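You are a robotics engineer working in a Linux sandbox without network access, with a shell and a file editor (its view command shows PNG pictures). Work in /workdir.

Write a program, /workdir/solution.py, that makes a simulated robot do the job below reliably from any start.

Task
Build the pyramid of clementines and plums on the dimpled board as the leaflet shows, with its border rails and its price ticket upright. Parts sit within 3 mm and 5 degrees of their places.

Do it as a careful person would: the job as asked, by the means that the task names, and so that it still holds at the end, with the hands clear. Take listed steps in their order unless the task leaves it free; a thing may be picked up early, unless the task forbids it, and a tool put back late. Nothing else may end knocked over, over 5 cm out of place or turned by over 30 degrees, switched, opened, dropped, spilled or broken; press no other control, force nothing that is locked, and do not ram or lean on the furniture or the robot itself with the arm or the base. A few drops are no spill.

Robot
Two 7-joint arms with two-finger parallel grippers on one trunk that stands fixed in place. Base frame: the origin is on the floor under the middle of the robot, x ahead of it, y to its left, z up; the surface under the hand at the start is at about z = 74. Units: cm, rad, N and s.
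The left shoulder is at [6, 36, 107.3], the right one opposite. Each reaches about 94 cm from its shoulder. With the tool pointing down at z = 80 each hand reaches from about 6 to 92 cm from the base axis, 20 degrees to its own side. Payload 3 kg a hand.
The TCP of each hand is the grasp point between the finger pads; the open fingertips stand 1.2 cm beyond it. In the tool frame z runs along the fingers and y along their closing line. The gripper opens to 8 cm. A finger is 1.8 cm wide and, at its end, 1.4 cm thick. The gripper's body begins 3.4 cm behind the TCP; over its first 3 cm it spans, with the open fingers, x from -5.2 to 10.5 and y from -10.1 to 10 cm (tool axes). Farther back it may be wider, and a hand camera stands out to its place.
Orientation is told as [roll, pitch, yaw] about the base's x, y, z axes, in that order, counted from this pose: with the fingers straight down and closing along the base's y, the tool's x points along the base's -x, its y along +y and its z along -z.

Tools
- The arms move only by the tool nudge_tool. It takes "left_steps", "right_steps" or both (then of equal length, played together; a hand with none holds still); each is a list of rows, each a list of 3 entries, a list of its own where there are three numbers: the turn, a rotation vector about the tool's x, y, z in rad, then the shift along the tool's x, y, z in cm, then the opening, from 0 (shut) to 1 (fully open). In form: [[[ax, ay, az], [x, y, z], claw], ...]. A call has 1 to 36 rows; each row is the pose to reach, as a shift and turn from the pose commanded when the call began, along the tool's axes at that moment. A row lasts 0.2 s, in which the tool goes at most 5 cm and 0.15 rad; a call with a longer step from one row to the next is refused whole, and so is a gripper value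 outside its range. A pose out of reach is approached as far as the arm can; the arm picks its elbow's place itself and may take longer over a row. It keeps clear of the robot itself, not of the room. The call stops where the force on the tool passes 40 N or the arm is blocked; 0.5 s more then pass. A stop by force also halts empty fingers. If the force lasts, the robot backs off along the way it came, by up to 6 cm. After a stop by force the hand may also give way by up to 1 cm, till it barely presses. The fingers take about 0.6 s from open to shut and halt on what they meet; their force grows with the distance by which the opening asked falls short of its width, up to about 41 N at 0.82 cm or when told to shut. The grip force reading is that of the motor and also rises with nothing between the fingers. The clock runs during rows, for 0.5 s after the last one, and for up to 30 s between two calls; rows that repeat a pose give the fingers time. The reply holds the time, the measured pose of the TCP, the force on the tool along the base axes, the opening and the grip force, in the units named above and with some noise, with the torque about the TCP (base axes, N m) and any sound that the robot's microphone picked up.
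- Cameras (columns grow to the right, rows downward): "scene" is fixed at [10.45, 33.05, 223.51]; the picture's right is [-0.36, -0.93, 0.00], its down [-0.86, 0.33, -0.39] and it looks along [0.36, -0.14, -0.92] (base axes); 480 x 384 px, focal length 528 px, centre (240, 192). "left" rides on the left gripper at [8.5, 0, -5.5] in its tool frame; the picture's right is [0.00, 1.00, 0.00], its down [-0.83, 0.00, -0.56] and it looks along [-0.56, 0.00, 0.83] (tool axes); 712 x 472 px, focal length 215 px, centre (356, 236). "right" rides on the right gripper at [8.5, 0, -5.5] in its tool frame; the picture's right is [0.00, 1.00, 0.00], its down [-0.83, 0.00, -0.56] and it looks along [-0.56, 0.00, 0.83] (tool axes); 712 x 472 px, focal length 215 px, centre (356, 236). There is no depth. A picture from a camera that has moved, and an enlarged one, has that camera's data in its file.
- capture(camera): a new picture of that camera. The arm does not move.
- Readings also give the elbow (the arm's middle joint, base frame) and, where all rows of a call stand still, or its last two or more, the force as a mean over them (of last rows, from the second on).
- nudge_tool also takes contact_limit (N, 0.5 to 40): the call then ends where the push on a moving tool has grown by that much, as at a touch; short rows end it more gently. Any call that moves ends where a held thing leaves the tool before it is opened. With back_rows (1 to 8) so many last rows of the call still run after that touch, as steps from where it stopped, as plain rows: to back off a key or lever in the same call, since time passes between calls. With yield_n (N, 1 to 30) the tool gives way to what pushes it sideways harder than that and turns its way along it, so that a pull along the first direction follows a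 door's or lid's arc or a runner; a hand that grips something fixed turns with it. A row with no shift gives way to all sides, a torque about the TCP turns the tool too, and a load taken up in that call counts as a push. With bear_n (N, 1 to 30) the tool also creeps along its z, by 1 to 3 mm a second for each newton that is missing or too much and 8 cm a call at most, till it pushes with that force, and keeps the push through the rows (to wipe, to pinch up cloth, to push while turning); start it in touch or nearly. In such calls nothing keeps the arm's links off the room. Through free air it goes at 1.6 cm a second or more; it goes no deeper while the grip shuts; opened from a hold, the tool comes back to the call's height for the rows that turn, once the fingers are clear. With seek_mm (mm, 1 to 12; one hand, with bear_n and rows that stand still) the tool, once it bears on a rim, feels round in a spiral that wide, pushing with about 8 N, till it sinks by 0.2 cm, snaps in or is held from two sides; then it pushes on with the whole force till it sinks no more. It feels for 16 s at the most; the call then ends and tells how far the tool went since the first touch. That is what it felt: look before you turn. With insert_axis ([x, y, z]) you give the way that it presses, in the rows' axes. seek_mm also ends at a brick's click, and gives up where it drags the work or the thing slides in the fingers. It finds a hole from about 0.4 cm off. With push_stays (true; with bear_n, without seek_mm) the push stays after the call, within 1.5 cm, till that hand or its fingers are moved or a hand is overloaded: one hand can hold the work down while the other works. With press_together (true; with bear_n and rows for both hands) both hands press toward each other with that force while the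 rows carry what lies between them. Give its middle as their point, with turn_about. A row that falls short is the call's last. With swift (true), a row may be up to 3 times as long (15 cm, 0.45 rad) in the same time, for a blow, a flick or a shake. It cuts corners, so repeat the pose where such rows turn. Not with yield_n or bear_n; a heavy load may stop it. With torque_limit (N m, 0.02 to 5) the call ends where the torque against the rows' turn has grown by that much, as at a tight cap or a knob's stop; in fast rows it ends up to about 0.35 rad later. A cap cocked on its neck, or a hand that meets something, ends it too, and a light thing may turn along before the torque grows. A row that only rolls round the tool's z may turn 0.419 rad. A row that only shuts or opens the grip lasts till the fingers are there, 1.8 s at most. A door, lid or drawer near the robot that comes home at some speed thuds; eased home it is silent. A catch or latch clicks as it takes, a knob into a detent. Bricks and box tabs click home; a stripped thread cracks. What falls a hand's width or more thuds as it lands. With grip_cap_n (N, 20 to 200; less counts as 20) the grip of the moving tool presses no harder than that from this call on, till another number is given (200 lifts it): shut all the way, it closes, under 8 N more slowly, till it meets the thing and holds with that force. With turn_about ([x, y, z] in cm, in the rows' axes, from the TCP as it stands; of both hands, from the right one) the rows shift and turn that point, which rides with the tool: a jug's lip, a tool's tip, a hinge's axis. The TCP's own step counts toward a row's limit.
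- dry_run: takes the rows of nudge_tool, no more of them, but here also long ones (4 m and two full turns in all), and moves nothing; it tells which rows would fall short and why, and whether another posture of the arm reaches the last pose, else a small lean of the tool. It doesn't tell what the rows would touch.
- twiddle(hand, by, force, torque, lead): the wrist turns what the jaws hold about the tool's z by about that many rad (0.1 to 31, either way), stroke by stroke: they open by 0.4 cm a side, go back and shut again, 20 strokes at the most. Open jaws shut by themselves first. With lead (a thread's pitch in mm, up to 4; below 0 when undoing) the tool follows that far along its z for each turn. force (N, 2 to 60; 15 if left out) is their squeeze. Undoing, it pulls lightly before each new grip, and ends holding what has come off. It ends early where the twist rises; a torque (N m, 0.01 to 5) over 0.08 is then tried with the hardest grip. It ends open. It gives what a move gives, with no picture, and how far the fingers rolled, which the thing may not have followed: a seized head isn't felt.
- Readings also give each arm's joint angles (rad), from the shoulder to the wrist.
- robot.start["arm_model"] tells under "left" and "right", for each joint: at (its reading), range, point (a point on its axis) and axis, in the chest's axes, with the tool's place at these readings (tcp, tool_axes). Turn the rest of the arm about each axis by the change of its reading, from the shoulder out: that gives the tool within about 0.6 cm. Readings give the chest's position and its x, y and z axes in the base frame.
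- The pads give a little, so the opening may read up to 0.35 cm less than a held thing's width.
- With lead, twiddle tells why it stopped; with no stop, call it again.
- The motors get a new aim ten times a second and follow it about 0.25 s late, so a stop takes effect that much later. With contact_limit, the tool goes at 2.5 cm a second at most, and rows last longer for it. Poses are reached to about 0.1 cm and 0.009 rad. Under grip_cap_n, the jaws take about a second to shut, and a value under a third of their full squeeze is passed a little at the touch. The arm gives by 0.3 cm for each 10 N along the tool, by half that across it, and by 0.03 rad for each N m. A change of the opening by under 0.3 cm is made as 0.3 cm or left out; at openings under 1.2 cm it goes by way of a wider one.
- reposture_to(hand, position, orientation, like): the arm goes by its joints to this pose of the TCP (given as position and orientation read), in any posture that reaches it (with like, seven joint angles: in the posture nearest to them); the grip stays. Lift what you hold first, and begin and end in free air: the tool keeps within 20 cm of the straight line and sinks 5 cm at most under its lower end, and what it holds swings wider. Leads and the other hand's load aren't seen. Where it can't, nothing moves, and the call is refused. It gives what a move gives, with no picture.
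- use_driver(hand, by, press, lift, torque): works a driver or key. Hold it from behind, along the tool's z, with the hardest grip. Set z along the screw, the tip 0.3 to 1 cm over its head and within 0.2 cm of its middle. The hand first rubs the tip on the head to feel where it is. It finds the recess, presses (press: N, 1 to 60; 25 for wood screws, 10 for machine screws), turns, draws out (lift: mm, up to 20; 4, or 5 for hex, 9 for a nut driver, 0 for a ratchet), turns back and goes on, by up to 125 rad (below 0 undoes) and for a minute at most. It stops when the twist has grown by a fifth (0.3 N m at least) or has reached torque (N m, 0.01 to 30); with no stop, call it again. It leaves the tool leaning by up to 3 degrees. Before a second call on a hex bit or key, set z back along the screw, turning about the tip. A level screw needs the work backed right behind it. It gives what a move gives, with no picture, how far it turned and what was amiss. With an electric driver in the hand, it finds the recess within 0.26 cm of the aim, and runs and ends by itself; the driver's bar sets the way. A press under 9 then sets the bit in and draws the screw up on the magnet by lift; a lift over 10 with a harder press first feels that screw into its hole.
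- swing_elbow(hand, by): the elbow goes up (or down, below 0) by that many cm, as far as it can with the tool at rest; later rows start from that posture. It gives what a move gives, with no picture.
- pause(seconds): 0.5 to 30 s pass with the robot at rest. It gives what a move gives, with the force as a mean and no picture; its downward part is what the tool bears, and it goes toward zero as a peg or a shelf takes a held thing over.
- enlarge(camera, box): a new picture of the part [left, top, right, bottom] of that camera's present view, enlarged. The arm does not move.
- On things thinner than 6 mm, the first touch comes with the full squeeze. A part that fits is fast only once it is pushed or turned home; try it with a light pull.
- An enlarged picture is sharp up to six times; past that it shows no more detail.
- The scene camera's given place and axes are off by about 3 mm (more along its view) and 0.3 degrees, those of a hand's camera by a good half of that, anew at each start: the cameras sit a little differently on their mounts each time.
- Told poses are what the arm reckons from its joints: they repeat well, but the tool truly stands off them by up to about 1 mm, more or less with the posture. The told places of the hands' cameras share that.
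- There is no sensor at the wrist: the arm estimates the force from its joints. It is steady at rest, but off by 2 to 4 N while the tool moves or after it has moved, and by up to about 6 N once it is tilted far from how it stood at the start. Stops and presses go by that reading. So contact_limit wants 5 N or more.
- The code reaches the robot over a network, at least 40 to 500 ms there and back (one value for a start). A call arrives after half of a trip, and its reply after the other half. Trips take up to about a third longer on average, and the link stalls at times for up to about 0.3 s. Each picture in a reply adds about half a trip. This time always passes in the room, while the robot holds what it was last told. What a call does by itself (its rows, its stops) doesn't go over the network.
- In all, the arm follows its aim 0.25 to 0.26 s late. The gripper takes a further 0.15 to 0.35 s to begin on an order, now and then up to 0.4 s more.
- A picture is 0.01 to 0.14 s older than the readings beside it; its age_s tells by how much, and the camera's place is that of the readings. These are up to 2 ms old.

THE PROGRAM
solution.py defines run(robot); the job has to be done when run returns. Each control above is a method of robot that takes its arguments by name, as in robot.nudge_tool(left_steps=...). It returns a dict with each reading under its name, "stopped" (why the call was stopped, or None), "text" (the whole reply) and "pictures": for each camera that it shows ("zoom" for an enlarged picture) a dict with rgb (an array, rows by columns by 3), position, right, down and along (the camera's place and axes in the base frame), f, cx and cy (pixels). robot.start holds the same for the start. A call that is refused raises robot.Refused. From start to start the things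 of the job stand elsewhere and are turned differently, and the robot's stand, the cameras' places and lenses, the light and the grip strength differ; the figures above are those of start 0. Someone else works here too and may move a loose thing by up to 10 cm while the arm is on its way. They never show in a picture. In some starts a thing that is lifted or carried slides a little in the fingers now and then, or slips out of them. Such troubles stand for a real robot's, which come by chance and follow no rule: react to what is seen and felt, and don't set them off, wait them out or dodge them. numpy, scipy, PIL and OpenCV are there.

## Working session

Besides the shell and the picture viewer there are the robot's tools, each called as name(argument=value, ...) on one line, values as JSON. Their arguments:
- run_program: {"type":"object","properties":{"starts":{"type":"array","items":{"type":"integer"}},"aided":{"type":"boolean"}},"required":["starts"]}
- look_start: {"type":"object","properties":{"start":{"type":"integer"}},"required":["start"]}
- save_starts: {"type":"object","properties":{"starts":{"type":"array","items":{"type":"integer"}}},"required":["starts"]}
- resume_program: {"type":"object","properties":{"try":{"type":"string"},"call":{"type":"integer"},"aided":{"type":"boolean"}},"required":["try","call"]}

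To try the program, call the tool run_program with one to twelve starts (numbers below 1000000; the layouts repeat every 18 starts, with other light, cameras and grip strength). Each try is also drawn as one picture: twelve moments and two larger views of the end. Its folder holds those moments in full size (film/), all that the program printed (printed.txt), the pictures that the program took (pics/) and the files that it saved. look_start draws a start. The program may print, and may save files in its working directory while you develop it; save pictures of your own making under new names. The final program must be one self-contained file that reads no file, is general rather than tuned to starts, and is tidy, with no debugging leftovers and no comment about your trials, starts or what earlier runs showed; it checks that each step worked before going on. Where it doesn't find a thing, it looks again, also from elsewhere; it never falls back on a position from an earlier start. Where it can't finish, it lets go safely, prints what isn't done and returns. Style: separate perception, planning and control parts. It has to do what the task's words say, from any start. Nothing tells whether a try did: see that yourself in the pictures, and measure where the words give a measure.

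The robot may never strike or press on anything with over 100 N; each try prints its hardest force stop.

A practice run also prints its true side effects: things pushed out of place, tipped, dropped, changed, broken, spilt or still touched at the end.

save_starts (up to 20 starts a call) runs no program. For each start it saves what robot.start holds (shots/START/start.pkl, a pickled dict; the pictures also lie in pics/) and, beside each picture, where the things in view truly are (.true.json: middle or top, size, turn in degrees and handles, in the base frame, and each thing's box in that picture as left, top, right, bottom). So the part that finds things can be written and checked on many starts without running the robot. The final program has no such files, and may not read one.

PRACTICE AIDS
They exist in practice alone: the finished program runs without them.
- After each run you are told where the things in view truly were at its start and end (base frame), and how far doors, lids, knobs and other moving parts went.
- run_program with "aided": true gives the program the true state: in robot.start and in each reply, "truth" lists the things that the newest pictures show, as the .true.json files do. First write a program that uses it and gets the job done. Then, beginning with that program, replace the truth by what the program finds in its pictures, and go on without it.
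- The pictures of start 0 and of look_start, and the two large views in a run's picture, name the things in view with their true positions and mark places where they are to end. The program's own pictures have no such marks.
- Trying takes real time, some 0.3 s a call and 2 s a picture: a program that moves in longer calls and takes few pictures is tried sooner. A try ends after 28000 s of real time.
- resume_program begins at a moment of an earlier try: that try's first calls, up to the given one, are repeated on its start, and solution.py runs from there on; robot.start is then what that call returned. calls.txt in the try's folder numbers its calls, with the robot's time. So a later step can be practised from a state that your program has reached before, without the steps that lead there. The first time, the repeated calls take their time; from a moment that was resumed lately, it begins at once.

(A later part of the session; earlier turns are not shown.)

```bash
cd /workdir && cat src/b_vision.py
```

```text
# ======================================================================================================
# Perception: pictures, colours and edges
# ======================================================================================================

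DARK_INSIDE = np.ones(3) / np.sqrt(3)
BRIGHT_INSIDE = -DARK_INSIDE
ANY_STEP = np.zeros(3)
GREEN_INSIDE = np.array([1.0, -1.0, 0.0]) * 2.0
RED_INSIDE = -GREEN_INSIDE
ORANGE_INSIDE = np.array([-1.0, 0.3, 0.7])
WARM_INSIDE = np.array([-1.0, -1.0, 2.0])


def told_pose(picture):
    return Pose(picture["position"], np.array([picture["right"], picture["down"], picture["along"]], float).T)


class Camera:
    """How far a hand camera sits off its told place, and the colour in which it sees the table top."""

    def __init__(self):
        self.offset = np.zeros(6)
        self.balance = np.ones(3, np.float32)


class View:
    """One picture of a hand camera."""

    def __init__(self, picture, camera, tool, gap):
        self.told, self.camera, self.f = told_pose(picture), camera, picture["f"]
        self.centre = np.array([picture["cx"], picture["cy"]]) - 0.5
        self.tool, self.hand = tool, [part.placed(tool) for part in finger_solids(gap) + [HAND_OUTLINE]]
        self.image = cv2.GaussianBlur(np.asarray(picture["rgb"], np.float32), (0, 0), 0.7)
        self.image /= np.percentile(self.image[:410, :, 1], 75)
        self.size = np.array(self.image.shape[1::-1])
        self.slopes = [cv2.Sobel(self.image, -1, 1 - k, k, ksize=3, scale=1 / 8) for k in (0, 1)]

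    @property
    def pose(self):
        return self.told.changed(self.camera.offset)

    def project(self, points, pose=None):
        local = (pose or self.pose).into(points)
        return self.centre + self.f * local[..., :2] / np.maximum(local[..., 2:], 1e-3)

    def sees(self, points, solids=(), own=()):
        """Which points lie in the picture, hidden neither by the hand nor by solids nor by their own thing."""
        eye, pixels = self.pose.p, self.project(points)
        seen = ((pixels > 3) & (pixels < self.size - 4)).all(-1)
        for parts, grow in ((self.hand, 0.25), (solids, 0.12), (own, -0.04)):
            for part in parts:
                seen[seen] = ~part.hides(eye, points[seen], grow)
        return seen

    def sample(self, image, pixels):
        pixels = pixels.astype(np.float32)
        return cv2.remap(image, pixels[..., 0], pixels[..., 1], cv2.INTER_LINEAR, borderMode=cv2.BORDER_REPLICATE)

    def shade(self, name, pixels):
        """How much the pixels have the named colour, from 0 to 1; or their log brightness."""
        logs = np.log(self.sample(self.image, pixels) / self.camera.balance + 0.04)
        light = logs[..., 1]
        red, blue = logs[..., 0] - light, logs[..., 2] - light
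        if name == "light":
            return light
        if name == "clementine":
            return ramp(red, 0.22, 0.36) * ramp(red - blue, 0.55, 0.8)
        if name == "plum":
            return ramp(red, 0.08, 0.18) * ramp(blue, 0.12, 0.25)
        if name == "green rail":
            return ramp(red, -0.15, -0.3) * ramp(blue, 0.25, 0.12)
        if name == "brown":
            return ramp(red, 0.07, 0.14) * ramp(blue, 0.1, 0.02) * ramp(red - blue, 0.75, 0.55)
        if name == "table":
            return ramp(np.hypot(red, blue), 0.08, 0.04) * ramp(light, -1.2, -0.8)
        if name == "ticket":
            return ramp(light, -0.7, -1.1) * ramp(red, 0.1, 0.03) * ramp(blue, 0.4, 0.28)
        return ramp(np.hypot(red + 0.03, blue - 0.1), 0.2, 0.12) * ramp(light, -0.1, 0.25)

    def trace(self, points, tangents, outwards, cues, reach):
        """Looks across each model edge, up to reach cm, for the edge in the picture.
        Returns the edges' normals, the pixels found and how strong the edges are there."""
        pixels = self.project(points)
        along = unit(self.project(points + 0.05 * tangents) - pixels)
        normals = along[:, ::-1] * [1, -1]
        normals *= np.where(((self.project(points + 0.05 * outwards) - pixels) * normals).sum(-1) < 0, -1, 1)[:, None]
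        span = np.maximum(reach * self.f / self.pose.into(points)[:, 2], 2.0)
        steps = np.linspace(-1, 1, 41)
        line = pixels[:, None] + normals[:, None] * (span[:, None] * steps)[..., None]
        slope = sum(self.sample(self.slopes[k], line + side * along[:, None]) * normals[:, k, None, None]
                    for k in (0, 1) for side in (-1, 0, 1)) / (3 * self.camera.balance)
        grey = slope.mean(-1, keepdims=True)
        answer = np.where(cues.any(-1)[:, None], (slope * cues[:, None]).sum(-1), norm(grey + 2.5 * (slope - grey)))
        peaks = (answer[:, 1:-1] >= answer[:, :-2]) & (answer[:, 1:-1] > answer[:, 2:])
        best = 1 + np.argmax(peaks * answer[:, 1:-1] * np.exp(-steps[1:-1] ** 2), axis=1)
        rows = np.arange(len(points))
        strength = np.maximum(answer[rows, best], 0) * peaks[rows, best - 1]
        crest = np.maximum(answer - 0.7 * strength[:, None], 0)
        crest *= np.abs(steps - steps[best][:, None]) * span[:, None] < np.maximum(1.5, 0.06 * span[:, None])
        middle = (crest * steps).sum(1) / (crest.sum(1) + 1e-9)
        return normals, pixels + normals * (middle * span)[:, None], strength


class Edges:
    """Points on a thing's edges, in its own frame.  An edge with two faces counts only as an outline."""

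    def __init__(self):
        self.rows = np.zeros((0, 6, 3))

    def add(self, points, tangents, outwards, cue, faces=(0 * X, 0 * X)):
        self.rows = np.concatenate([self.rows, np.stack(np.broadcast_arrays(points, tangents, outwards, cue, *faces), 1)])
        return self

    def line(self, a, b, outward, cue, step, faces=(0 * X, 0 * X)):
        a, b = np.array(a, float), np.array(b, float)
        count = max(2, int(norm(b - a) / step))
        shares = (np.arange(count) + 0.75) / (count + 0.5)
        return self.add(a + shares[:, None] * (b - a), unit(b - a), outward, cue, faces)

    def rectangle(self, x, y, z, cue, step):
        for k, side in enumerate((-1, 1)):
            self.line((x[k], y[0], z), (x[k], y[1], z), side * X, cue, step)
            self.line((x[0], y[k], z), (x[1], y[k], z), side * Y, cue, step)
        return self

    def circle(self, centre, radius, cue, count):
        angles = np.arange(count) * 2 * np.pi / count
        spokes = np.stack([np.cos(angles), np.sin(angles), 0 * angles], 1)
        return self.add(centre + radius * spokes, np.cross(Z, spokes), spokes, cue)

    def prism(self, profile, half, cue, step):
        """The outline of a profile (x, z; anticlockwise) that is drawn out along y."""
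        corners = [np.array([x, 0, z], float) for x, z in profile]
        for before, a, b in zip(np.roll(corners, 1, 0), corners, np.roll(corners, -1, 0)):
            face, last = unit(np.cross(Y, b - a)), unit(np.cross(Y, a - before))
            for side in (-Y, Y):
                self.line(a + side * half, b + side * half, face + side, cue, step, (face, side))
            if last @ (b - a) < 0:
                self.line(a - Y * half, a + Y * half, face + last, cue, min(step, 0.3), (face, last))
        return self

    def placed(self, pose):
        self.rows[:, [0, 1, 2, 4, 5]] = self.rows[:, [0, 1, 2, 4, 5]] @ pose.R.T
        self.rows[:, 0] += pose.p
        return self

    def keep_upper_faces(self):
        self.rows = self.rows[(self.rows[:, 4:, 2] > 0.9).any(1)]
        self.rows[:, 2, 2] = self.rows[:, 4:] = 0

    def facing(self, eye):
        sides = [((eye - self.rows[:, 0]) * self.rows[:, k]).sum(-1) for k in (4, 5)]
        return self.rows[sides[0] * sides[1] <= 0]


def oblong(half, top):
    return [(-half, 0), (half, 0), (half, top), (-half, top)]


def model_edges():
    board = Edges().prism(oblong(BOARD_X[1], BOARD_TOP), np.ptp(BOARD_Y) / 2, RED_INSIDE, 1.0)
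    board.rows[:, 0, 1] += np.mean(BOARD_Y)
    for x, y in DIMPLES:
        board.circle(np.array([x, y, BOARD_TOP]), DIMPLE_R, DARK_INSIDE, 24)
    for half, cue in ((SLOT_BLOCK_HALF, BRIGHT_INSIDE), (SLOT_HALF, DARK_INSIDE)):
        board.rectangle(both(half[0]), SLOT_Y + np.array(both(half[1])), SLOT_TOP, cue, 0.5)
    leaflet = Edges().line(*LEAFLET_FACE.out([-Y * LEAFLET_HALF, Y * LEAFLET_HALF]), -Z, BRIGHT_INSIDE, 0.7)
    for side in (-Y, Y):
        leaflet.line(*LEAFLET_FACE.out([side * LEAFLET_HALF, side * LEAFLET_HALF + Z * LEAFLET_SLANT]), side,
                     BRIGHT_INSIDE, 0.7)
    table = Edges().prism(oblong(TABLE_HALF[0], TABLE_THICK), TABLE_HALF[1], BRIGHT_INSIDE, 1.5)
    table.rows = table.rows[table.rows[:, 0, 0] < TABLE_HALF[0]]
    table.rows[:, 0, 2] -= TABLE_THICK
    return {"board": board, "leaflet": leaflet, "table": table,
            "ticket": Edges().prism(oblong(TICKET_HALF[0], TICKET_TOP), TICKET_HALF[1], DARK_INSIDE, 0.25),
            "holder": Edges().prism(oblong(HOLDER_HALF[0], HOLDER_TOP), HOLDER_HALF[1], RED_INSIDE, 0.4)}


def rail_edges(kind, roll):
    """A white rail has the shape of a green one upside down.  Only its upper faces stand out from the table."""
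    tab, white = RAIL_TOP / 2, kind == "white rail"
    profile = [(-RAIL_HALF, 0), (RAIL_HALF, 0), (RAIL_HALF, tab), (RAIL_BODY, tab), (RAIL_BODY, RAIL_TOP),
               (-RAIL_BODY, RAIL_TOP), (-RAIL_BODY, tab), (-RAIL_HALF, tab)]
    roll = (roll + 2 * white) % 4
    edges = Edges().prism(profile, RAIL_SIDE, BRIGHT_INSIDE if white else GREEN_INSIDE, 0.4).placed(rolled(roll))
    if white:
        edges.keep_upper_faces()
    for x in both(PEG_AT) if roll % 2 == 0 else ():
        edges.circle(np.array([x, 0, RAIL_TOP if roll else tab]), HOLE_R, DARK_INSIDE, 20)
    return edges


EDGES = {(kind, 0): edges for kind, edges in model_edges().items()}
EDGES.update({(kind, roll): rail_edges(kind, roll) for kind in RAILS for roll in range(4)})


def edges_from(thing, eye):
    """The rows (point, tangent, outward, cue) of the thing's edges as they face an eye."""
    eye = thing.pose.into(eye)
    if thing.kind not in FRUITS:
        return EDGES[thing.kind, thing.roll].facing(eye)
    share = min(FRUIT_R / norm(eye), 0.95)
    axes = np.linalg.svd(eye[None])[2][[1, 2, 0]]
    axes[1:] = np.cross(unit(eye), axes[0]), unit(eye)
    cue = ORANGE_INSIDE if thing.kind == "clementine" else ANY_STEP
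    rows = Edges().circle(Z * FRUIT_R * share, FRUIT_R * np.sqrt(1 - share ** 2), cue, 48).rows
    rows[:, :3] = rows[:, :3] @ axes
    return rows


class Sighting:
    """The edges of one thing as they were traced in one view."""

    def __init__(self, thing, view, others, reach):
        rows = edges_from(thing, view.pose.p)
        own = [] if thing.kind in FRUITS else thing.solids
        rows = rows[view.sees(thing.pose.out(rows[:, 0]), solids_of(others, thing), own)]
        self.view, self.points, self.count = view, thing.pose.out(rows[:, 0]), len(rows)
        self.crosswise = np.abs(rows[:, 1, 0]) < 0.7
        if self.count:
            self.normals, self.pixels, strength = view.trace(
                self.points, rows[:, 1] @ thing.pose.R.T, rows[:, 2] @ thing.pose.R.T, rows[:, 3], reach)
            self.weights = ramp(strength, 0.01, 0.03)
            self.scale = view.f / view.pose.into(self.points)[:, 2]

    def misses(self, motion, camera_pose):
        """How many pixels each model edge lies off the traced one once the thing has made a motion."""
        return ((self.view.project(motion.out(self.points), camera_pose) - self.pixels) * self.normals).sum(-1)


ON_A_LEVEL = (3.0, 3.0, 1e-3, 1e-4, 1e-4, 0.3)
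PROPPED_UP = (3.0, 3.0, 1.0, 1e-4, 0.15, 0.3)
ON_PEGS = (0.3, 0.3, 0.3, 0.01, 0.03, 0.03)
IN_A_SLOT = (0.03, 0.1, 0.03, 0.05, 0.003, 0.01)
NO_TURN = (1e-4, 1e-4, 1e-4)
REACHES = (0.7, 0.45, 0.25, 0.15)


def freedom_of(thing):
    """How far a loose thing may well be off."""
    if thing.kind in FRUITS:
        return (1, 1, 0.3) + NO_TURN
    return PROPPED_UP if thing.kind in RAILS and abs(thing.pose.p[2] - TABLE_Z) > 0.05 else ON_A_LEVEL


def carry(thing, riders, pose):
    motion = pose @ thing.pose.inv()
    for member in (thing, *riders):
        member.pose = motion @ member.pose


def fit(thing, views, others, freedom=ON_A_LEVEL, reaches=REACHES, riders=()):
    """Moves the thing, with its riders, onto its edges in the views; freedom tells how far it may well be off along
    and about its own axes.  Returns the share of the edge points in sight that were found, and their number."""
    start, freedom, twist = thing.pose, np.array(freedom), np.zeros(6)
    for reach in reaches:
        sightings = [s for s in (Sighting(m, view, others, reach) for m in (thing, *riders) for view in views) if s.count]
        if sum(s.count for s in sightings) < 8:
            return 0.0, 0
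        weights = np.concatenate([s.weights for s in sightings])
        scales = np.concatenate([s.scale for s in sightings])
        eyes, back = [s.view.pose for s in sightings], thing.pose.inv()

        def misses(t):
            motion = start.changed(t) @ back
            return np.concatenate([s.misses(motion, eye) for s, eye in zip(sightings, eyes)])

        for _ in range(4):
            miss = misses(twist)
            slopes = np.stack([(misses(twist + d) - miss) * 1e4 for d in np.eye(6) * 1e-4], 1)
            trust = weights * np.minimum(scales / 6, 1) ** 2 / (1 + (miss / np.maximum(0.5, 0.25 * reach * scales)) ** 2) ** 2
            twist = twist - np.linalg.solve(slopes.T * trust @ slopes + np.diag(freedom ** -2),
                                            slopes.T * trust @ miss + twist / freedom ** 2)
        carry(thing, riders, start.changed(twist))
    found = weights * (np.abs(misses(twist)) < np.maximum(1.0 if len(views) == 1 else 1.4, 0.07 * scales))
    share, ends = np.average(found, weights=scales ** 2), np.concatenate([s.crosswise for s in sightings])
    if thing.kind in RAILS and ends.sum() > 4:  # only its ends tell where a rail lies along its length
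        share *= min(0.4 + found[ends].mean(), 1)
    return float(share), len(found)


def refit(thing, views, others, freedom, nudges, reaches=REACHES, riders=()):
    """Like fit, but starts again from nudged poses as long as the edges are not found well.  Keeps the best fit."""
    best, start, pose = 0.0, thing.pose, thing.pose
    for nudge in [np.zeros(6), *nudges]:
        carry(thing, riders, start.changed(np.array(nudge, float)))
        support, count = fit(thing, views, others, freedom, reaches, riders)
        if count > 12 and support > best + 0.05:
            best, pose = support, thing.pose
        if best > 0.75:
            break
    carry(thing, riders, pose)
    return best


def fit_edge_on(ticket, view, sunk):
    """A ticket between the fingers is seen edge-on.  How it has slid and swung in its plane shows only in the steps of
    brightness at its three corners in sight; no other step may lie between those, except at the pads.  Points of the
    plane are complex numbers.  sunk is how deep it stands in a slot.  Returns the share of the corners that were found."""
    grip, eye = (complex(*ticket.pose.into(point)[::2]) for point in (view.tool.p, view.pose.p))
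    near = np.sign(eye.real) * TICKET_HALF[0]
    corners = np.array([complex(-near, TICKET_TOP), complex(near, TICKET_TOP), complex(near, sunk)])

    def slid(points, slip):
        return grip + complex(*slip[:2]) + (points - grip) * np.exp(1j * slip[2])

    def bearings(slip):
        return np.angle((slid(corners, slip) - eye) / (grip - eye))

    sweep = np.linspace(-0.9, 0.9, 901)
    line = eye + (grip - eye) * np.exp(1j * sweep)
    points = np.outer(line.real, X) + np.outer(line.imag, Z) + np.outer((-0.06, 0, 0.06), Y)[:, None]
    light = view.sample(view.image, view.project(ticket.pose.out(points))).mean((0, 2)) + 0.04
    steps = np.abs(gaussian_filter1d(light, 2, order=1)) / gaussian_filter1d(light, 15)
    grain = np.median(steps[(sweep > bearings(np.zeros(3)).min()) & (sweep < bearings(np.zeros(3)).max())])
    peaks = [peak for peak in find_peaks(steps, 4 * grain)[0] if abs(sweep[peak]) > 0.13]
    angles, marks = np.append(sweep[peaks], 0), np.append(ramp(steps[peaks], 3 * grain, 8 * grain), 0)
    options = []
    for choice in itertools.product(*([-1, *np.flatnonzero(np.abs(angles[:-1] - at) < 0.2)] for at in bearings(np.zeros(3)))):
        seen, weights = angles[list(choice)], marks[list(choice)]
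        result = least_squares(lambda s: np.append((bearings(s) - seen) * weights / 0.003, s / (0.2, 0.3, 0.06)), np.zeros(3))
        at = bearings(result.x)
        strays = marks @ ((angles > at.min()) & (angles < at.max()) & (np.abs(angles - at[:, None]).min(0) > 0.012))
        options.append((weights.sum() - 0.7 * strays - 0.4 * np.log1p(3 * result.cost) - result.cost / 40, weights.mean(), result.x))
    _, support, slip = max(options, key=lambda option: option[0])
    foot = slid(0, slip)
    ticket.pose = ticket.pose.changed(np.array([foot.real, 0, foot.imag, 0, -slip[2], 0]))
    return float(support)


def calibrate(camera, board, views, others):
    """Finds how the camera sits on its mount from views of the board with the hand turned differently.
    The unknowns are the camera's offset, the board's x, y and yaw, and the arm's own error in each view."""
    doubt = np.array([0.1, 0.1, 0.25, 0.005, 0.005, 0.004, 3.0, 3.0, 0.3] + [0.06, 0.06, 0.06] * len(views))
    start, state = board.pose, np.concatenate([camera.offset, np.zeros(len(doubt) - 6)])
    own = [start] * len(views)
    for reach in (0.6, 0.3, 0.15):
        sightings = [Sighting(Thing("board", pose), view, [o for o in others if o is not board], reach)
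                     for pose, view in zip(own, views)]

        def poses(s):
            return [(start @ Pose.level(s[6], s[7], 0, s[8])).shifted(error) for error in s[9:].reshape(-1, 3)]

        def misses(s):
            parts = [g.misses(new @ old.inv(), g.view.told.changed(s[:6])) * g.weights
                     for g, new, old in zip(sightings, poses(s), own) if g.count]
            return np.concatenate(parts + [1.2 * s / doubt])

        state = least_squares(misses, state, x_scale=doubt, loss="soft_l1", f_scale=0.4).x
        camera.offset, own = state[:6], poses(state)
    board.pose = start @ Pose.level(state[6], state[7], 0, state[8])
```

```bash
cd /workdir && cat src/c_search.py
```

```text
# ======================================================================================================
# Perception: searching the table for things
# ======================================================================================================

RAIL_NUDGES = [(x, 0, 0, 0, 0, yaw) for x, yaw in ((1.2, 0), (-1.2, 0), (0, 0.06), (0, -0.06))]


class Chart:
    """What some views show of level planes over a part of the room, as maps with rows along x."""

    def __init__(self, views, low, high, cell, solids=()):
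        self.views, self.low, self.cell, self.solids = views, np.array(low, float), cell, solids
        self.x, self.y = np.meshgrid(np.arange(low[0], high[0], cell), np.arange(low[1], high[1], cell), indexing="ij")
        self.planes = {}

    def plane(self, z):
        if z not in self.planes:
            points = np.stack([self.x, self.y, np.full_like(self.x, z)], -1)
            self.planes[z] = []
            for view in self.views:
                coarse = view.sees(points[::2, ::2], self.solids)
                seen = coarse.repeat(2, 0).repeat(2, 1)[:self.x.shape[0], :self.x.shape[1]]
                weight = seen * (30 / norm(points - view.pose.p)) ** 4
                self.planes[z].append((view, view.project(points), weight))
        return self.planes[z]

    def map(self, name, z, unseen=0.0):
        total, weights = 1e-4 * unseen, 1e-4
        for view, pixels, weight in self.plane(z):
            total, weights = total + weight * view.shade(name, pixels), weights + weight
        return (total / weights).astype(np.float32)

    def pits(self, z, radius):
        """How much darker a disc is than the ring around it."""
        light = self.map("light", z)
        return ramp(self.correlate(light, [(ring(1.5 * radius), 1), (ring(0.65 * radius), -1)]), 0.03, 0.3)

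    def correlate(self, image, groups, yaw=0.0):
        """At each cell, the weighted sum of the image's means over groups of points around it."""
        size = int(max(norm(points).max() for points, _ in groups) / self.cell) + 2
        kernel = np.zeros((2 * size + 1, 2 * size + 1), np.float32)
        for points, weight in groups:
            cells = np.rint(points @ turn(Z * yaw)[:2, :2].T / self.cell).astype(int) + size
            np.add.at(kernel, (cells[:, 0], cells[:, 1]), weight / len(points))
        return cv2.filter2D(image.astype(np.float32), -1, kernel, borderType=cv2.BORDER_CONSTANT)

    def match(self, layers, yaws, z, count=1, apart=1.5):
        """The best level poses for a template of layers (map, groups), each with its score."""
        best, best_yaw = np.full(self.x.shape, -np.inf), np.zeros(self.x.shape)
        for yaw in yaws:
            score = sum(self.correlate(image, groups, yaw) for image, groups in layers)
            best_yaw[score > best] = yaw
            best = np.maximum(best, score)
        found = []
        for _ in range(count):
            at = np.unravel_index(np.argmax(best), best.shape)
            found.append((float(best[at]), Pose.level(self.x[at], self.y[at], z, best_yaw[at])))
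            best[np.hypot(self.x - self.x[at], self.y - self.y[at]) < apart] = -np.inf
        return found


def patch(x, y, step=0.25):
    spans = [np.linspace(a, b, int((b - a) / step) + 1) for a, b in (x, y)]
    return np.stack(np.meshgrid(*spans), -1).reshape(-1, 2)


def frame(x, y, inner, outer, step=0.25):
    """The points between two distances outside a rectangle (inside it, where they are below 0)."""
    points = patch((x[0] - outer, x[1] + outer), (y[0] - outer, y[1] + outer), step)
    return points[(np.abs(points - [np.mean(x), np.mean(y)]) - [np.ptp(x) / 2, np.ptp(y) / 2]).max(-1) >= inner]


def ring(radius):
    angles = np.arange(24) * np.pi / 12
    return radius * np.stack([np.cos(angles), np.sin(angles)], 1)


def disc(radius):
    points = patch(both(radius), both(radius))
    return points[norm(points) <= radius]


def degrees(first, last, step):
    return np.radians(np.arange(first, last + 1e-6, step))


def find_table(views):
    """The table top is brighter than what lies beyond its front and its ends."""
    chart = Chart(views, (0, -110), (125, 110), 1.0)
    light = chart.map("light", TABLE_Z, -1.0)
    depth, width = TABLE_HALF
    groups = []
    for side in (-1, 1):
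        groups.append((patch(-depth + side * np.array([1.5, 1.5]), both(width), 1.0), side))
        groups += [(patch((-depth, depth / 2), (end - np.sign(end) * side * 1.5,) * 2, 1.0), side / 2) for end in both(width)]
    score, pose = chart.match([(light, groups)], degrees(-20, 20, 1), TABLE_Z)[0]
    table = Thing("table", pose)
    return table if score > 0.5 and fit(table, views, [], reaches=(2.0, 1.2, 0.6, 0.3))[0] > 0.4 else None


def set_balance(view, table):
    """The commonest colour on the table top is its own."""
    points = patch((1 - TABLE_HALF[0], 6), both(TABLE_HALF[1] - 1), 0.5)
    points = table.pose.out(np.column_stack([points, 0 * points[:, 0]]))
    logs = np.log(view.sample(view.image, view.project(points[view.sees(points)])[None])[0] + 1e-3)
    logs = logs[logs[:, 1] > np.median(logs[:, 1]) - 0.1]
    chroma = logs - logs[:, 1:2]
    tint = np.median(chroma, axis=0)
    for share in (60, 40, 30):
        off = norm(chroma - tint)
        tint = np.median(chroma[off <= np.percentile(off, share)], axis=0)
    view.camera.balance = np.exp(tint)


def table_chart(views, table, cell=0.25, solids=()):
    corners = table.pose.out([(x, y, 0) for x in both(TABLE_HALF[0]) for y in both(TABLE_HALF[1])])
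    return Chart(views, corners.min(0)[:2] - 1, corners.max(0)[:2] + 1, cell, solids)


def find_leaflet(views, table):
    """The leaflet's foot is where its paper begins to hide the table top."""
    chart = table_chart(views, table, 0.5)
    wide, sides = both(LEAFLET_HALF - 0.5), np.array([0, LEAFLET_HALF + 1.5])
    beside = np.concatenate([patch((-1.5, 1.5), both(1.0)) + side * sides for side in (-1, 1)])
    layers = [(chart.map("white", TABLE_Z), [(patch((0.5, 3), wide), 1), (patch((-2.5, -0.5), wide), -1), (beside, -0.5)]),
              (chart.map("table", TABLE_Z), [(patch((0.5, 8), wide), -1), (patch((-1.5, -0.5), wide), 0.5), (beside, 0.5)])]
    best = None
    for _, pose in chart.match(layers, [table.pose.yaw], TABLE_Z, 4, 1.5):
        leaflet = Thing("leaflet", pose)
        support = fit(leaflet, views, [], ON_A_LEVEL[:5] + (1e-4,), (1.5, 1.0, 0.5, 0.3))[0]
        if support > (best[0] + 0.05 if best else 0.3) and table.pose.into(leaflet.pose.p)[0] > 0:
            best = support, leaflet


def fit_board(pose, places, views, others, freedom=ON_A_LEVEL):
    """Fits a board that has these places filled, from a pose.  Returns the support and the level pose."""
    board, parts = Thing("board", pose), [Thing(place.kind, pose @ place.pose) for place in places]
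    support, count = fit(board, views, others + parts + [board], freedom, riders=[p for p in parts if p.kind in RAILS])
    return support * (count > 40), Pose.level(*board.pose.p, board.pose.yaw)


def find_board(views, table, others, places, headings):
    """The board, by its dimples, its outline and its rails.  As the dimples repeat, several guesses are compared."""
    chart = table_chart(views, table, 0.3, solids_of(others))
    top = TABLE_Z + BOARD_TOP
    brown, bare = chart.map("brown", top), chart.map("table", top)
    inside, outside = frame(BOARD_X, BOARD_Y, -2.0, -0.5), frame(BOARD_X, BOARD_Y, 0.5, 1.5)
    layers = [(chart.pits(top, DIMPLE_R) * brown, [(DIMPLES, 1)]), (brown - bare, [(inside, 0.5), (outside, -0.3)])]
    bar = np.pad(patch(both(RAIL_BODY), both(0.7)), ((0, 0), (0, 1)))
    layers += [(chart.map(place.kind, top + RAIL_TOP), [(place.pose.out(bar)[:, :2], 0.25)])
               for place in places if place.kind in RAILS]
    guesses = [pose for heading in headings for _, pose in chart.match(layers, heading + degrees(-45, 45, 3), TABLE_Z, 3, 2.0)]
    fits = [fit_board(pose, places, views, others) for pose in guesses]
    note("  guesses", sorted([round(f[0], 2) for f in fits])[::-1][:4])
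    best = max(fits, key=lambda option: option[0])[1]
    fits = [fit_board(best.shifted([x, y, 0]), places, views, others) for x, y in ((0, 0), *(0.35 * unit(PEGS)))]
    return max(fits, key=lambda option: option[0])


def in_sight(thing, view, others):
    """The share of the thing's edges that a view shows."""
    points = thing.pose.out(edges_from(thing, view.pose.p)[:, 0])
    return view.sees(points, solids_of(others, thing)).mean()


def could_lie(rail, others):
    """Whether a rail rests on the table or the board, and runs through neither the board nor the leaflet nor another rail."""
    foot = rail.pose.out(np.linspace(-RAIL_BODY, RAIL_BODY, 9)[:, None] * X)
    solids = solids_of(other for other in others if other.kind in RAILS + ("board", "leaflet"))
    board = solids_of(other for other in others if other.kind == "board")
    rests = abs(foot[:, 2].min() - TABLE_Z) < 0.6 or any(solid.distance(foot).min() < 1.6 for solid in board)
    return rests and all(solid.distance(foot + Z * RAIL_HEIGHTS[rail.roll] / 2).min() > 0.3 for solid in solids)


def fit_rail(kind, pose, rolls, views, others):
    """The rail at about this pose, with the one of the rolls that fits best, or None."""
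    options = []
    for roll in rolls:
        rail = Thing(kind, pose, roll)
        support = refit(rail, views, others, freedom_of(rail), RAIL_NUDGES, (1.0,) + REACHES)
        margin = support - (0.55 if not roll and pose.p[2] == TABLE_Z else 0.8)
        if margin > 0 and could_lie(rail, others) and max(in_sight(rail, view, others) for view in views) > 0.45:
            options.append((support + 0.2 * margin, rail))
    return max(options, key=lambda option: option[0])[1] if options else None


def find_rails(kind, count, views, table, others, fallen):
    """Up to count rails of a kind, besides those among the others.  A fallen one may have rolled over or lie on something."""
    chart = table_chart(views, table, solids=[s for other in others if other.kind == "leaflet" for s in other.solids])
    found = []
    for level, rolls in itertools.product((0, 1.3, 2.6, 4.6), ((0, 2), (1, 3))) if fallen else [(0, (0,))]:
        foot, top, side = TABLE_Z + level, RAIL_HEIGHTS[rolls[0]], Thing(kind, None, rolls[0]).width / 2
        length, holes = (RAIL_HALF, top) if kind == "white rail" and not rolls[0] else (RAIL_BODY, top / 2)
        bar = [(patch(both(length - 0.2), both(side - 0.2)), 1), (frame(both(RAIL_HALF), both(side), 0.4, 1.0), -0.6)]
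        layers = [(chart.map(kind, foot + top), bar),
                  (chart.pits(foot + holes, HOLE_R * 1.1), [(np.array([[-PEG_AT, 0], [PEG_AT, 0]]), 0.3 * (not rolls[0]))])]
        for score, pose in chart.match(layers, degrees(0, 178, 2), foot, count + 4, 2.5):
            if score > 0.55 and all(rail.solids[0].distance(pose.p + Z) > 0.3 for rail in others + found if rail.kind == kind):
                found += filter(None, [fit_rail(kind, pose, rolls, views, others + found)])
            if len(found) == count:
                return found
    return found


def face_of(part, eye):
    """Points that show a part's colour to an eye."""
    if part.kind in RAILS:
        return part.pose.out(np.insert(patch(both(RAIL_BODY - 0.5), both(0.5), 0.5), 2, RAIL_TOP, axis=1))
    if part.kind == "ticket":
        return part.pose.out(np.insert(patch(both(TICKET_HALF[0] - 0.5), (2.0, TICKET_TOP - 0.4), 0.4), 1, 0, axis=1))
    rim, to_eye = edges_from(part, eye)[::3, 0], unit(eye - part.pose.p)
    return part.pose.p + FRUIT_R * np.concatenate([unit(rim * share + to_eye * (1 - share) * 2) for share in (0.3, 0.5, 0.7)])


def colour_share(part, views, others):
    """How much of the part's visible face has its colour; near views count most.  1 if next to none is visible."""
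    total = weight = 1e-12
    for view in views:
        face, nearness = face_of(part, view.pose.p), norm(view.pose.p - part.pose.p) ** -4
        face = face[view.sees(face, solids_of(others, part))]
        if len(face) > 5:
            total += view.shade(part.kind, view.project(face)[None]).sum() * nearness
            weight += len(face) * nearness
    return total / weight


def find_fruits(kind, count, views, table, others, fallen):
    """Up to count fruits of a kind, besides those among the others.  A fallen one may lie on something."""
    chart = table_chart(views, table, 0.4, [s for other in others if other.kind == "leaflet" for s in other.solids])
    guesses = []
    for height in (2.8, 4.8, 7.2) if fallen else (2.8,):
        layers = [(chart.map(kind, TABLE_Z + height), [(disc(2.5), 1), (ring(3.4), -0.25)])]
        guesses += chart.match(layers, [0.0], TABLE_Z + height, 20, 3.0)
    found = []
    for score, pose in sorted(guesses, key=lambda guess: -guess[0]):
        known = [other for other in others + found if other.kind in FRUITS]
        if score < 0.45 or len(found) == count or any(norm(pose.p - other.pose.p) < 3.0 for other in known):
            continue
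        fruit = Thing(kind, pose)
        support, number = fit(fruit, views, others + found, (1.0, 1.0, 1.0) + NO_TURN, (1.0,) + REACHES)
        if support > 0.5 and number > 15 and colour_share(fruit, views, others + found) > 0.6 \
                and fruit.pose.p[2] > TABLE_Z + 1.8 and all(norm(fruit.pose.p - other.pose.p) > 4.3 for other in known):
            found.append(fruit)
    return found


def find_ticket(views, table, others):
    """The ticket and the holder that it stands in."""
    chart = table_chart(views, table, solids=[s for other in others for s in other.solids])
    x, y = both(HOLDER_HALF[0]), both(HOLDER_HALF[1])
    face = patch(both(TICKET_HALF[0] - 0.2), (0, 0))
    layers = [(chart.map("brown", TABLE_Z + HOLDER_TOP, 0.3), [(frame(x, y, -0.9, -0.1), 1), (frame(x, y, 1.0, 2.0), -1)])]
    beyond = np.array([(end, 0) for end in both(TICKET_HALF[0] + 2.0)])
    layers += [(chart.map("ticket", TABLE_Z + height, 0.2), [(face, 0.3), (beyond, -0.3)]) for height in (2.0, 3.6, 5.2)]
    layers += [(chart.map("ticket", TABLE_Z + 6.5), [(face, -0.3)])]
    best = None
    for _, pose in chart.match(layers, degrees(0, 177, 3), TABLE_Z, 4, 1.0):
        holder, ticket = Thing("holder", pose), Thing("ticket", pose.shifted(Z * TICKET_FOOT))
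        support = fit(holder, views, others + [ticket])[0]
        ticket.pose = holder.pose.shifted(Z * TICKET_FOOT)
        support = min(support, fit(ticket, views, others + [holder], IN_A_SLOT)[0])
        ticket.pose = holder.pose.shifted(Z * TICKET_FOOT)
        if support > (best[0] if best else 0.4):
            best = support, ticket, holder
    return best and best[1:]
```

```bash
cd /workdir && cat src/d_scene.py src/f_control.py dev/hooks.py dev/build.py dev/load.py
```

```text
# ======================================================================================================
# Perception: keeping track of the things
# ======================================================================================================

PARTS = {kind: sum(place.kind == kind for place in PLACES) for kind in WIDTH}
SIDEWAYS = [(x, y, 0, 0, 0, 0) for x, y in ((1.2, 0), (-1.2, 0), (0, 1.2), (0, -1.2))]
LEANS = [(0, 0, 0, lean, 0, 0) for lean in both(0.1)]
SLIDES = sorted(((x, 0, z, 0, pitch, 0) for x in (0, 1.1, -1.1, 2.2, -2.2) for z in (0, -0.7)
                 for pitch in (0, 0.12, -0.12, 0.26, -0.26)), key=lambda slide: norm(np.array(slide) * [1, 1, 1, 9, 9, 9]))[1:]


class Scene:
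    def __init__(self):
        self.table = self.leaflet = self.board = self.last_seen = None
        self.things = []

    def loose(self, kind=None):
        return [thing for thing in self.things if thing.kind in ([kind] if kind else PARTS)
                and not thing.place and not thing.hold]

    def placed(self):
        return [thing for thing in self.things if thing.place]

    def beside_board(self):
        return [thing for thing in self.things if thing is not self.board and not thing.place]

    def empty(self, places):
        return [place for place in places if not any(thing.place is place for thing in self.things)]

    def missing(self, kind=None):
        kinds = [kind] if kind else PARTS
        return sum(PARTS[k] for k in kinds) - sum(thing.kind in kinds for thing in self.things)

    def on_board(self, thing):
        return self.board.solids[0].distance(thing.pose.p * [1, 1, 0] + Z * TABLE_Z) < 0.5

    def space(self, *but):
        return Space(self.table, [thing for thing in self.things if thing not in but and not thing.hold])

    def forget(self, thing):
        note("lost", thing.kind, thing.pose.p)
        self.things.remove(thing)
        self.last_seen = thing.pose.p

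    def seat(self, thing, place):
        thing.pose, thing.hold, thing.place = self.board.pose @ place.pose, None, place

    def move_board(self, pose):
        self.board.pose = pose
        for thing in self.placed():
            self.seat(thing, thing.place)

    def find_setting(self, views):
        """The table and the leaflet."""
        self.table = find_table(views)
        if self.table:
            for view in views[-2:]:
                set_balance(view, self.table)
            self.leaflet = find_leaflet(views, self.table)
        self.things = [self.leaflet] if self.leaflet else []
        return bool(self.leaflet)

    def refine_setting(self, views):
        fit(self.table, views, self.things, reaches=(1.0, 0.5, 0.3))
        self.leaflet.pose = Pose(self.leaflet.pose.p, self.table.pose.R)
        fit(self.leaflet, views, self.things, ON_A_LEVEL[:3] + NO_TURN, (1.0, 0.6, 0.3))

    def locate_board(self, views):
        """The support and the pose of the best fit of the board.  One that was seen before has not turned round."""
        headings = [self.board.pose.yaw] if self.board else degrees(0, 270, 90)
        return find_board(views, self.table, self.beside_board(), [thing.place for thing in self.placed()], headings)

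    def find_board(self, view):
        support, pose = self.locate_board([view])
        note("  find board", support, pose.p, np.degrees(pose.yaw))
        if support < (0.55 if self.placed() else 0.75):
            return False
        if not self.board:
            self.board = Thing("board", pose)
            self.things.append(self.board)
        self.move_board(pose)
        return True

    def discover(self, views):
        """Searches the views for the parts that are not accounted for.  One that lies in its place counts as placed."""
        fallen = self.last_seen is not None
        known = len(self.things)
        for kind in FRUITS:
            if self.missing(kind):
                self.things += find_fruits(kind, self.missing(kind), views, self.table, self.things, fallen)
        for kind in RAILS:
            if self.missing(kind):
                self.things += find_rails(kind, self.missing(kind), views, self.table, self.things, fallen)
        note("found", [(t.kind, t.pose.p.round(1).tolist(), t.roll) for t in self.things[known:]][:3])
        if self.missing("ticket"):
            others = [thing for thing in self.things if thing.kind != "holder"]
            found = find_ticket(views, self.table, others)
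            self.things = others + list(found) if found else self.things
        for place in self.empty(PLACES):
            for thing in self.loose(place.kind):
                if place.miss(self.board, thing.pose)[0] < 1.2 and not thing.roll and self.sits(place, views, thing):
                    self.seat(thing, place)
            if place.kind not in FRUITS and self.missing(place.kind) and self.empty([place]) and self.sits(place, views):
                self.things.append(Thing(place.kind, self.board.pose))
                self.seat(self.things[-1], place)

    def track_board(self, view):
        """Brings the board's pose up to date.  Fails unless it is about where it was, and fits no better a dimple farther on."""
        fit_from = functools.partial(fit_board, places=[thing.place for thing in self.placed()], views=[view],
                                     others=self.beside_board(), freedom=(1, 1, 0.03, 1e-4, 1e-4, 0.1))
        support, pose = fit_from(self.board.pose)
        change = self.board.pose.inv() @ pose
        if support < 0.85 or norm(change.p) > 0.3: note("  board", support, change.p, np.degrees(change.yaw))
        rivals = (fit_from(pose @ Pose((x, y, 0)))[0] for x, y in DIMPLES if (x == 0) != (y == 0))
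        if support < 0.55 or norm(pose.p - self.board.pose.p) > 1.0 or support < 0.85 and max(rivals) > support:
            return False
        self.move_board(pose)
        return True

    def track_held(self, thing, view):
        """Finds how the part really lies between the fingers."""
        thing.pose = view.tool @ thing.hold
        if thing.kind in FRUITS:
            support = refit(thing, [view], self.things, (0.3, 0.1, 0.3) + NO_TURN, [], (0.9, 0.5, 0.3, 0.15))
        elif thing.kind == "ticket":
            support = fit_edge_on(thing, view, max(TABLE_Z + SLOT_TOP - thing.pose.p[2], 0))
            fit(thing, [view], self.things, (1e-3, 0.1, 1e-3, 0.005, 1e-4, 0.005), (0.2, 0.12, 0.08))
        else:
            reaches = (0.8, 0.5, 0.3, 0.15, 0.1)
            support = fit(thing, [view], self.things, (0.05, 0.1, 0.08, 0.003, 0.01, 0.01), reaches[2:])[0]
            if support < 0.8:
                thing.pose = view.tool @ thing.hold
                support = refit(thing, [view], self.things, (0.5, 0.1, 0.3, 0.003, 0.08, 0.01), SLIDES, reaches)
        change = (view.tool @ thing.hold).inv() @ thing.pose
        if thing.kind not in FRUITS or support < 0.6 or norm(change.p) > 0.3: note("  held", support, change.p, np.degrees(rotation_vector(change.R)))
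        if support > 0.45:
            thing.hold = view.tool.inv() @ thing.pose
        thing.pose = view.tool @ thing.hold
        return support > 0.45

    def track_loose(self, view, wanted=None, enough=0.7):
        """Brings the loose parts near the camera up to date, and looks for those that are no longer where they were.
        The wanted one has to show enough of its edges."""
        count = len(self.things)
        for thing in self.loose():
            if thing is wanted or norm(thing.pose.p - view.pose.p) < 28 and in_sight(thing, view, self.things) > 0.7:
                before, fruit = thing.pose, thing.kind in FRUITS
                riders = [holder for holder in self.things if (thing.kind, holder.kind) == ("ticket", "holder")]
                support = refit(thing, [view], self.things, freedom_of(thing), SIDEWAYS if thing is wanted else [],
                                (0.9,) + REACHES, riders)
                coloured = not fruit or colour_share(thing, [view], self.things) > 0.6
                if thing is wanted and (support < 0.85 or norm(thing.pose.p - before.p) > 0.5 or not fruit) or support < 0.3 or not coloured: note("  loose", thing.kind, support, coloured, thing.pose.p - before.p)
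                if support < (enough if thing is wanted else 0.2 if fruit else 0.4) - 0.2 * len(riders) or not coloured:
                    self.forget(thing)
                elif support < 0.7 and thing is not wanted:
                    carry(thing, riders, before)
        if len(self.things) < count:
            self.discover([view])

    def seen_at(self, place, views, but):
        """The right part as the views show it at a place, with the support of its edges and its share of colour."""
        thing = Thing(place.kind, self.board.pose @ place.pose)
        others = [other for other in self.things if other is not but]
        if place.kind == "ticket":
            support = refit(thing, views, others, IN_A_SLOT, LEANS)
        else:
            support = fit(thing, views, others, (0.5, 0.5, 0.3) + NO_TURN if place.kind in FRUITS else ON_PEGS)[0]
        return thing, support, colour_share(thing, views, others)

    def evidence(self, place, views, but):
        """How well the views show the edges, and the colour, of the right part sitting at a place."""
        thing, support, share = self.seen_at(place, views, but)
        distance, angle = place.miss(self.board, thing.pose)
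        if place.kind not in FRUITS or support < 0.6 or share < 0.7 or distance > 0.25: note("  sits", place.kind, support, share, distance, np.degrees(angle))
        return support * (distance < 0.6 and angle < np.radians(5)), share

    def sits(self, place, views, but=None):
        edges, colour = self.evidence(place, views, but)
        return edges > 0.5 and place.kind not in FRUITS or edges > 0.3 and colour > 0.55 and place.kind not in RAILS

    def inspect(self, views):
        """Forgets the placed parts whose places lie open to a view and do not show them."""
        for thing in self.placed():
            clear = [view for view in views if in_sight(thing, view, self.things) > 0.6]
            if clear and sum(self.evidence(thing.place, clear, thing)) < 0.8:
                self.forget(thing)


# ======================================================================================================
# Control: moving one arm
# ======================================================================================================

ROW_TIME, ROWS_PER_CALL = 0.2, 30
TRAVEL_SPEED, CREEP_SPEED = 9.0, 2.4
TOUCH_FORCE, LEAST_SQUEEZE, FRUIT_PINCH = 8.0, 1.5, 0.54


class Arm:
    def __init__(self, robot, side):
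        self.robot, self.side, self.name = robot, side, "left" if side > 0 else "right"
        self.read(robot.start)
        self.camera, self.opening, self.load = Camera(), 1.0, None

    def read(self, reply):
        axes = Rotation.from_euler("xyz", reply[self.name + "_orientation"]).as_matrix() @ FINGERS_DOWN
        self.pose, self.gap = Pose(reply[self.name + "_position"], axes), reply[self.name + "_finger_gap"]
        self.squeeze = reply[self.name + "_finger_force"]

    @property
    def stance(self):
        return stance_of(self.side, self.pose)

    def near(self, stance, distance=0.5, angle=0.05):
        off = self.stance - stance
        return norm(off[:3]) < distance and norm(off[3:]) < angle

    def send(self, poses, **options):
        """Plays rows to these poses and tells whether they ran to their end."""
        steps = [self.pose.inv() @ pose for pose in poses]
        rows = [[rotation_vector(step.R).tolist(), step.p.tolist(), self.opening] for step in steps]
        reply = self.robot.nudge_tool(**{self.name + "_steps": rows}, **options)
        self.read(reply)
        trace(self, reply, poses[-1])
        if reply["stopped"]:
            self.wait(1.5)
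        return not reply["stopped"]

    def wait(self, seconds):
        self.read(self.robot.pause(seconds=seconds))

    def move(self, stances, **options):
        """Goes through the stances in straight lines, slowing down at each, and tells whether it got there."""
        rows, here = [], self.stance
        for stance in stances:
            count = len(between(here, stance, TRAVEL_SPEED * ROW_TIME, 0.085)) + 1
            shares = np.arange(1, count + 1) / count
            rows += list(here + np.outer(shares ** 2 * (3 - 2 * shares), stance - here))
            here = stance
        for part in np.array_split(np.array(rows), -(-len(rows) // ROWS_PER_CALL)):
            if not self.send([stance_pose(row) for row in part], **options) or not self.near(part[-1], 1.5, 0.1):
                return False
        return True

    def creep(self, stance, limit=TOUCH_FORCE, speed=CREEP_SPEED):
        """Goes to a stance close by, ever more slowly, and stops at a touch.  Returns by how much it fell short."""
        here = self.stance
        count = len(between(here, stance, speed * ROW_TIME / 1.5, 0.025))
        rows = here + np.outer(np.sin(np.arange(1, count + 1) / count * np.pi / 2), stance - here)
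        for part in np.array_split(rows, -(-count // ROWS_PER_CALL)):
            if not self.send([stance_pose(row) for row in part], contact_limit=limit):
                break
        return norm(self.pose.p - stance[:3])

    def open(self, gap):
        """Drives the fingers to a gap."""
        gap = min(gap, FULL_GAP)
        if abs(self.opening * FULL_GAP - gap) > 0.01:
            self.opening = gap / FULL_GAP
            self.send([self.pose])

    def shut(self, thing):
        """Grips a part, and tells whether it is there.  Fruit would bruise in the shut jaws, so it is only pinched."""
        self.open(thing.width - FRUIT_PINCH if thing.kind in FRUITS else 0.0)
        if not self.holds(thing):
            self.wait(1.0)
        return self.holds(thing)

    def holds(self, thing):
        return 0.4 * thing.width < self.gap < thing.width + 0.35 and self.squeeze > LEAST_SQUEEZE

    def look(self):
        if self.load:
            self.load.pose = self.pose @ self.load.hold
        picture = self.robot.capture(camera=self.name)["pictures"][self.name]
        return View(picture, self.camera, self.pose, self.gap)


# ---- development hooks ----
import pickle as _pk, os as _os
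np.set_printoptions(precision=2, suppress=True, linewidth=250)
_S = {"t": 0.0, "n": 0}
RESTORE = None
def note(*a):
    print("[%d %.0f]" % (_S["n"], _S["t"]), *[round(float(x), 2) if isinstance(x, (float, np.floating)) else x for x in a])
def show(m):
    return "%s yaw %d lean %s gap %.1f hold %s cost %.2f" % (m.stance[:3], np.degrees(m.stance[3]), np.degrees(m.stance[4:]).round(), m.gap, m.hold.p, m.cost)
def trace(arm, reply, goal):
    _S["t"] = reply["t"]
    extra = [l for l in reply["text"].split("\n") if any(w in l for w in ("reach", "ound", "heard"))]
    if reply["stopped"] or extra:
        note("   !", arm.name, (reply["stopped"] or "").replace("the force on the tool ", "").split("hand): ")[-1][:60], [e[:160] for e in extra], "off", arm.pose.p - goal.p, "F", reply[arm.name+"_contact_force"], "gap", arm.gap)
_M = {1: [], -1: []}
def mounts(arm, view):
    m = CAMERA_MOUNT.inv() @ arm.pose.inv() @ view.told
    _M[arm.side].append([*(arm.pose.inv() @ view.told).p, *np.degrees(rotation_vector(m.R))])
def checkpoint(job):
    T = job.scene.things
    d = dict(table=(job.scene.table.pose.p, job.scene.table.pose.R), cams=[(a.camera.offset, a.camera.balance) for a in job.arms],
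             things=[(t.kind, t.pose.p, t.pose.R, PLACES.index(t.place) if t.place else None) for t in T], n=_S["n"], t=_S["t"],
             rolls=[t.roll for t in T], vac=[(v.p, v.R) for v in job.vacated], pulled=job.pulled, last=job.scene.last_seen)
    _pk.dump(d, open("state_%03d.pkl" % _S["n"], "wb"))
    note("== placed", len(job.scene.placed()), "setbacks", job.setbacks, "missing", job.scene.missing())
def restore(job):
    if not RESTORE:
        return False
    d = _pk.loads(RESTORE); s = job.scene
    _S["n"] = d["n"]
    s.table = Thing("table", Pose(*d["table"])); s.things = []
    for k, p, R, pl in d["things"]:
        t = Thing(k, Pose(p, R)); t.place = None if pl is None else PLACES[pl]; s.things.append(t)
    for t, r in zip(s.things, d.get("rolls", [])): t.roll = r
    s.leaflet = [t for t in s.things if t.kind == "leaflet"][0]; s.board = [t for t in s.things if t.kind == "board"][0]
    job.vacated = [Pose(*v) for v in d.get("vac", [])]; job.pulled = d.get("pulled", 0); s.last_seen = d.get("last")
    for a, (o, b) in zip(job.arms, d["cams"]):
        a.camera.offset, a.camera.balance = o, b
        a.opening = a.gap / 8
    return True
class _Counted:
    def __init__(s, r): s.r = r; s.start = r.start; s.Refused = r.Refused
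    def __getattr__(s, k):
        f = getattr(s.r, k)
        def g(**kw):
            _S["n"] += 1
            return f(**kw)
        return g
_run = run
def run(robot):
    import sys
    out = sys.stdout; sys.stdout = open("log.txt", "w", buffering=1)
    try:
        _run(_Counted(robot))
        for k in _M:
            if _M[k]: print("mount", np.median(_M[k], 0), np.std(_M[k], 0))
    finally:
        sys.stdout.close(); sys.stdout = out
        L = open("log.txt").read().split("\n")
        print("\n".join([l[:90] for l in L if any(w in l for w in ("lost", "no route"))][:3] + [l[:100] for l in L if l.startswith(("Not", "The"))]))

    print("SUMMARY", _S["n"], "calls", round(_S["t"]), "s")
_look, _init = Arm.look, Job.__init__
_J = []
def _job_init(self, robot):
    _init(self, robot); _J.append(self)
def _dump_look(arm):
    view = _look(arm); s = _J[-1].scene
    if s.board:
        d = dict(table=(s.table.pose.p, s.table.pose.R), cams=[(a.camera.offset, a.camera.balance) for a in _J[-1].arms], n=_S["n"], arm=arm.name, gap=arm.gap,
                 things=[(t.kind, t.pose.p, t.pose.R, PLACES.index(t.place) if t.place else None) for t in s.things],
                 rolls=[t.roll for t in s.things], last=s.last_seen, holds=[t.hold and (t.hold.p, t.hold.R) for t in s.things])
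        with open("looks.pkl", "ab") as f: _pk.dump(d, f)
    return view
Arm.look, Job.__init__ = _dump_look, _job_init
import glob,sys
src=''.join(open(f).read() for f in sorted(glob.glob('/workdir/src/*.py')))+open('/workdir/dev/hooks.py').read()
for a in sys.argv[1:]:
    src+= '\nRESTORE=%r\n'%open(a,'rb').read() if a.endswith('.pkl') else '\n'+open(a).read()
compile(src,'s','exec'); open('/workdir/solution.py','w').write(src)
import pickle,glob,numpy as np
np.set_printoptions(precision=2,suppress=True,linewidth=200)
src=''.join(open(f).read() for f in sorted(glob.glob('/workdir/src/*.py')))
def note(*a): print(*a)
exec(compile(src,'solution','exec'),globals())
from PIL import Image
_View=View
def View(d,cam,gap): return _View(d,cam,told_pose(d)@CAMERA_MOUNT.inv(),gap)
def survey(i):
    D=pickle.load(open(glob.glob(f'/workdir/runs/*_start{i}/survey.pkl')[0],'rb'))
    cams={'L':Camera(),'R':Camera()}
    V={k:View(D[k],cams[k[0]],8.0) for k in D}
    for k in V: V[k].rgb=D[k]['rgb']
    T={(t['name'],tuple(t['centre'])):t for k in D for t in D[k]['truth']}
    import json
    for c in ['scene','left','right']:
        for t in json.load(open(f'/workdir/shots/{i}/pics/000_{c}.true.json'))['things']: T[(t['name'],tuple(t['centre']))]=t
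    return V,cams,list(T.values())
def draw(view,things,scale=2,box=None,reach=0.2):
    im=cv2.resize(view.rgb,None,fx=scale,fy=scale,interpolation=cv2.INTER_CUBIC)
    for t in things:
        s=Sighting(t,view,things,reach)
        if not s.count: continue
        px=view.project(s.points);m=s.misses(Pose(),view.pose)
        for p,w,e in zip(px,s.weights,m):
            c=(0,255,0) if w>.5 and abs(e)<.9 else (255,0,0)
            q=np.round((p+.5)*scale-.5).astype(int); im[q[1]:q[1]+1+(scale>1),q[0]:q[0]+1+(scale>1)]=c
    return im[::-1,::-1]
import json
def pic(path,cam,gap=8.0):
    d=json.load(open(path+'.json')); d['rgb']=np.array(Image.open(path+'.png').convert('RGB'))
    v=View(d,cam,gap); v.rgb=d['rgb']; return v
def state(path):
    d=pickle.load(open(path,'rb')); s=Scene(); s.table=Thing("table",Pose(*d["table"]))
    for k,p,R,pl in d["things"]:
        t=Thing(k,Pose(p,R)); t.place=None if pl is None else PLACES[pl]; s.things.append(t)
    for t,r in zip(s.things,d.get("rolls",[])): t.roll=r
    s.last_seen=d.get("last")
    s.leaflet=[t for t in s.things if t.kind=="leaflet"][0]; s.board=[t for t in s.things if t.kind=="board"][0]
    cams={}
    for n,(o,b) in zip(('left','right'),d['cams']):
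        cams[n]=Camera(); cams[n].offset,cams[n].balance=o,b
    return s,cams
def look(run,n):
    import sys; sys.path.insert(0,'/workdir/dev')
    from cap import captures
    run='/workdir/runs/'+run; f=open(run+'/looks.pkl','rb')
    while True:
        d=pickle.load(f)
        if d['n']>=n: break
    pickle.dump(d,open('/tmp/_s.pkl','wb')); s,cams=state('/tmp/_s.pkl')
    for t,h in zip(s.things,d['holds']): t.hold=h and Pose(*h)
    return s,pic(captures(run)[d['n']],cams[d['arm']],d['gap'])
def looks(run):
    f=open('/workdir/runs/'+run+'/looks.pkl','rb')
    while True:
        try: yield pickle.load(f)
        except EOFError: return
```

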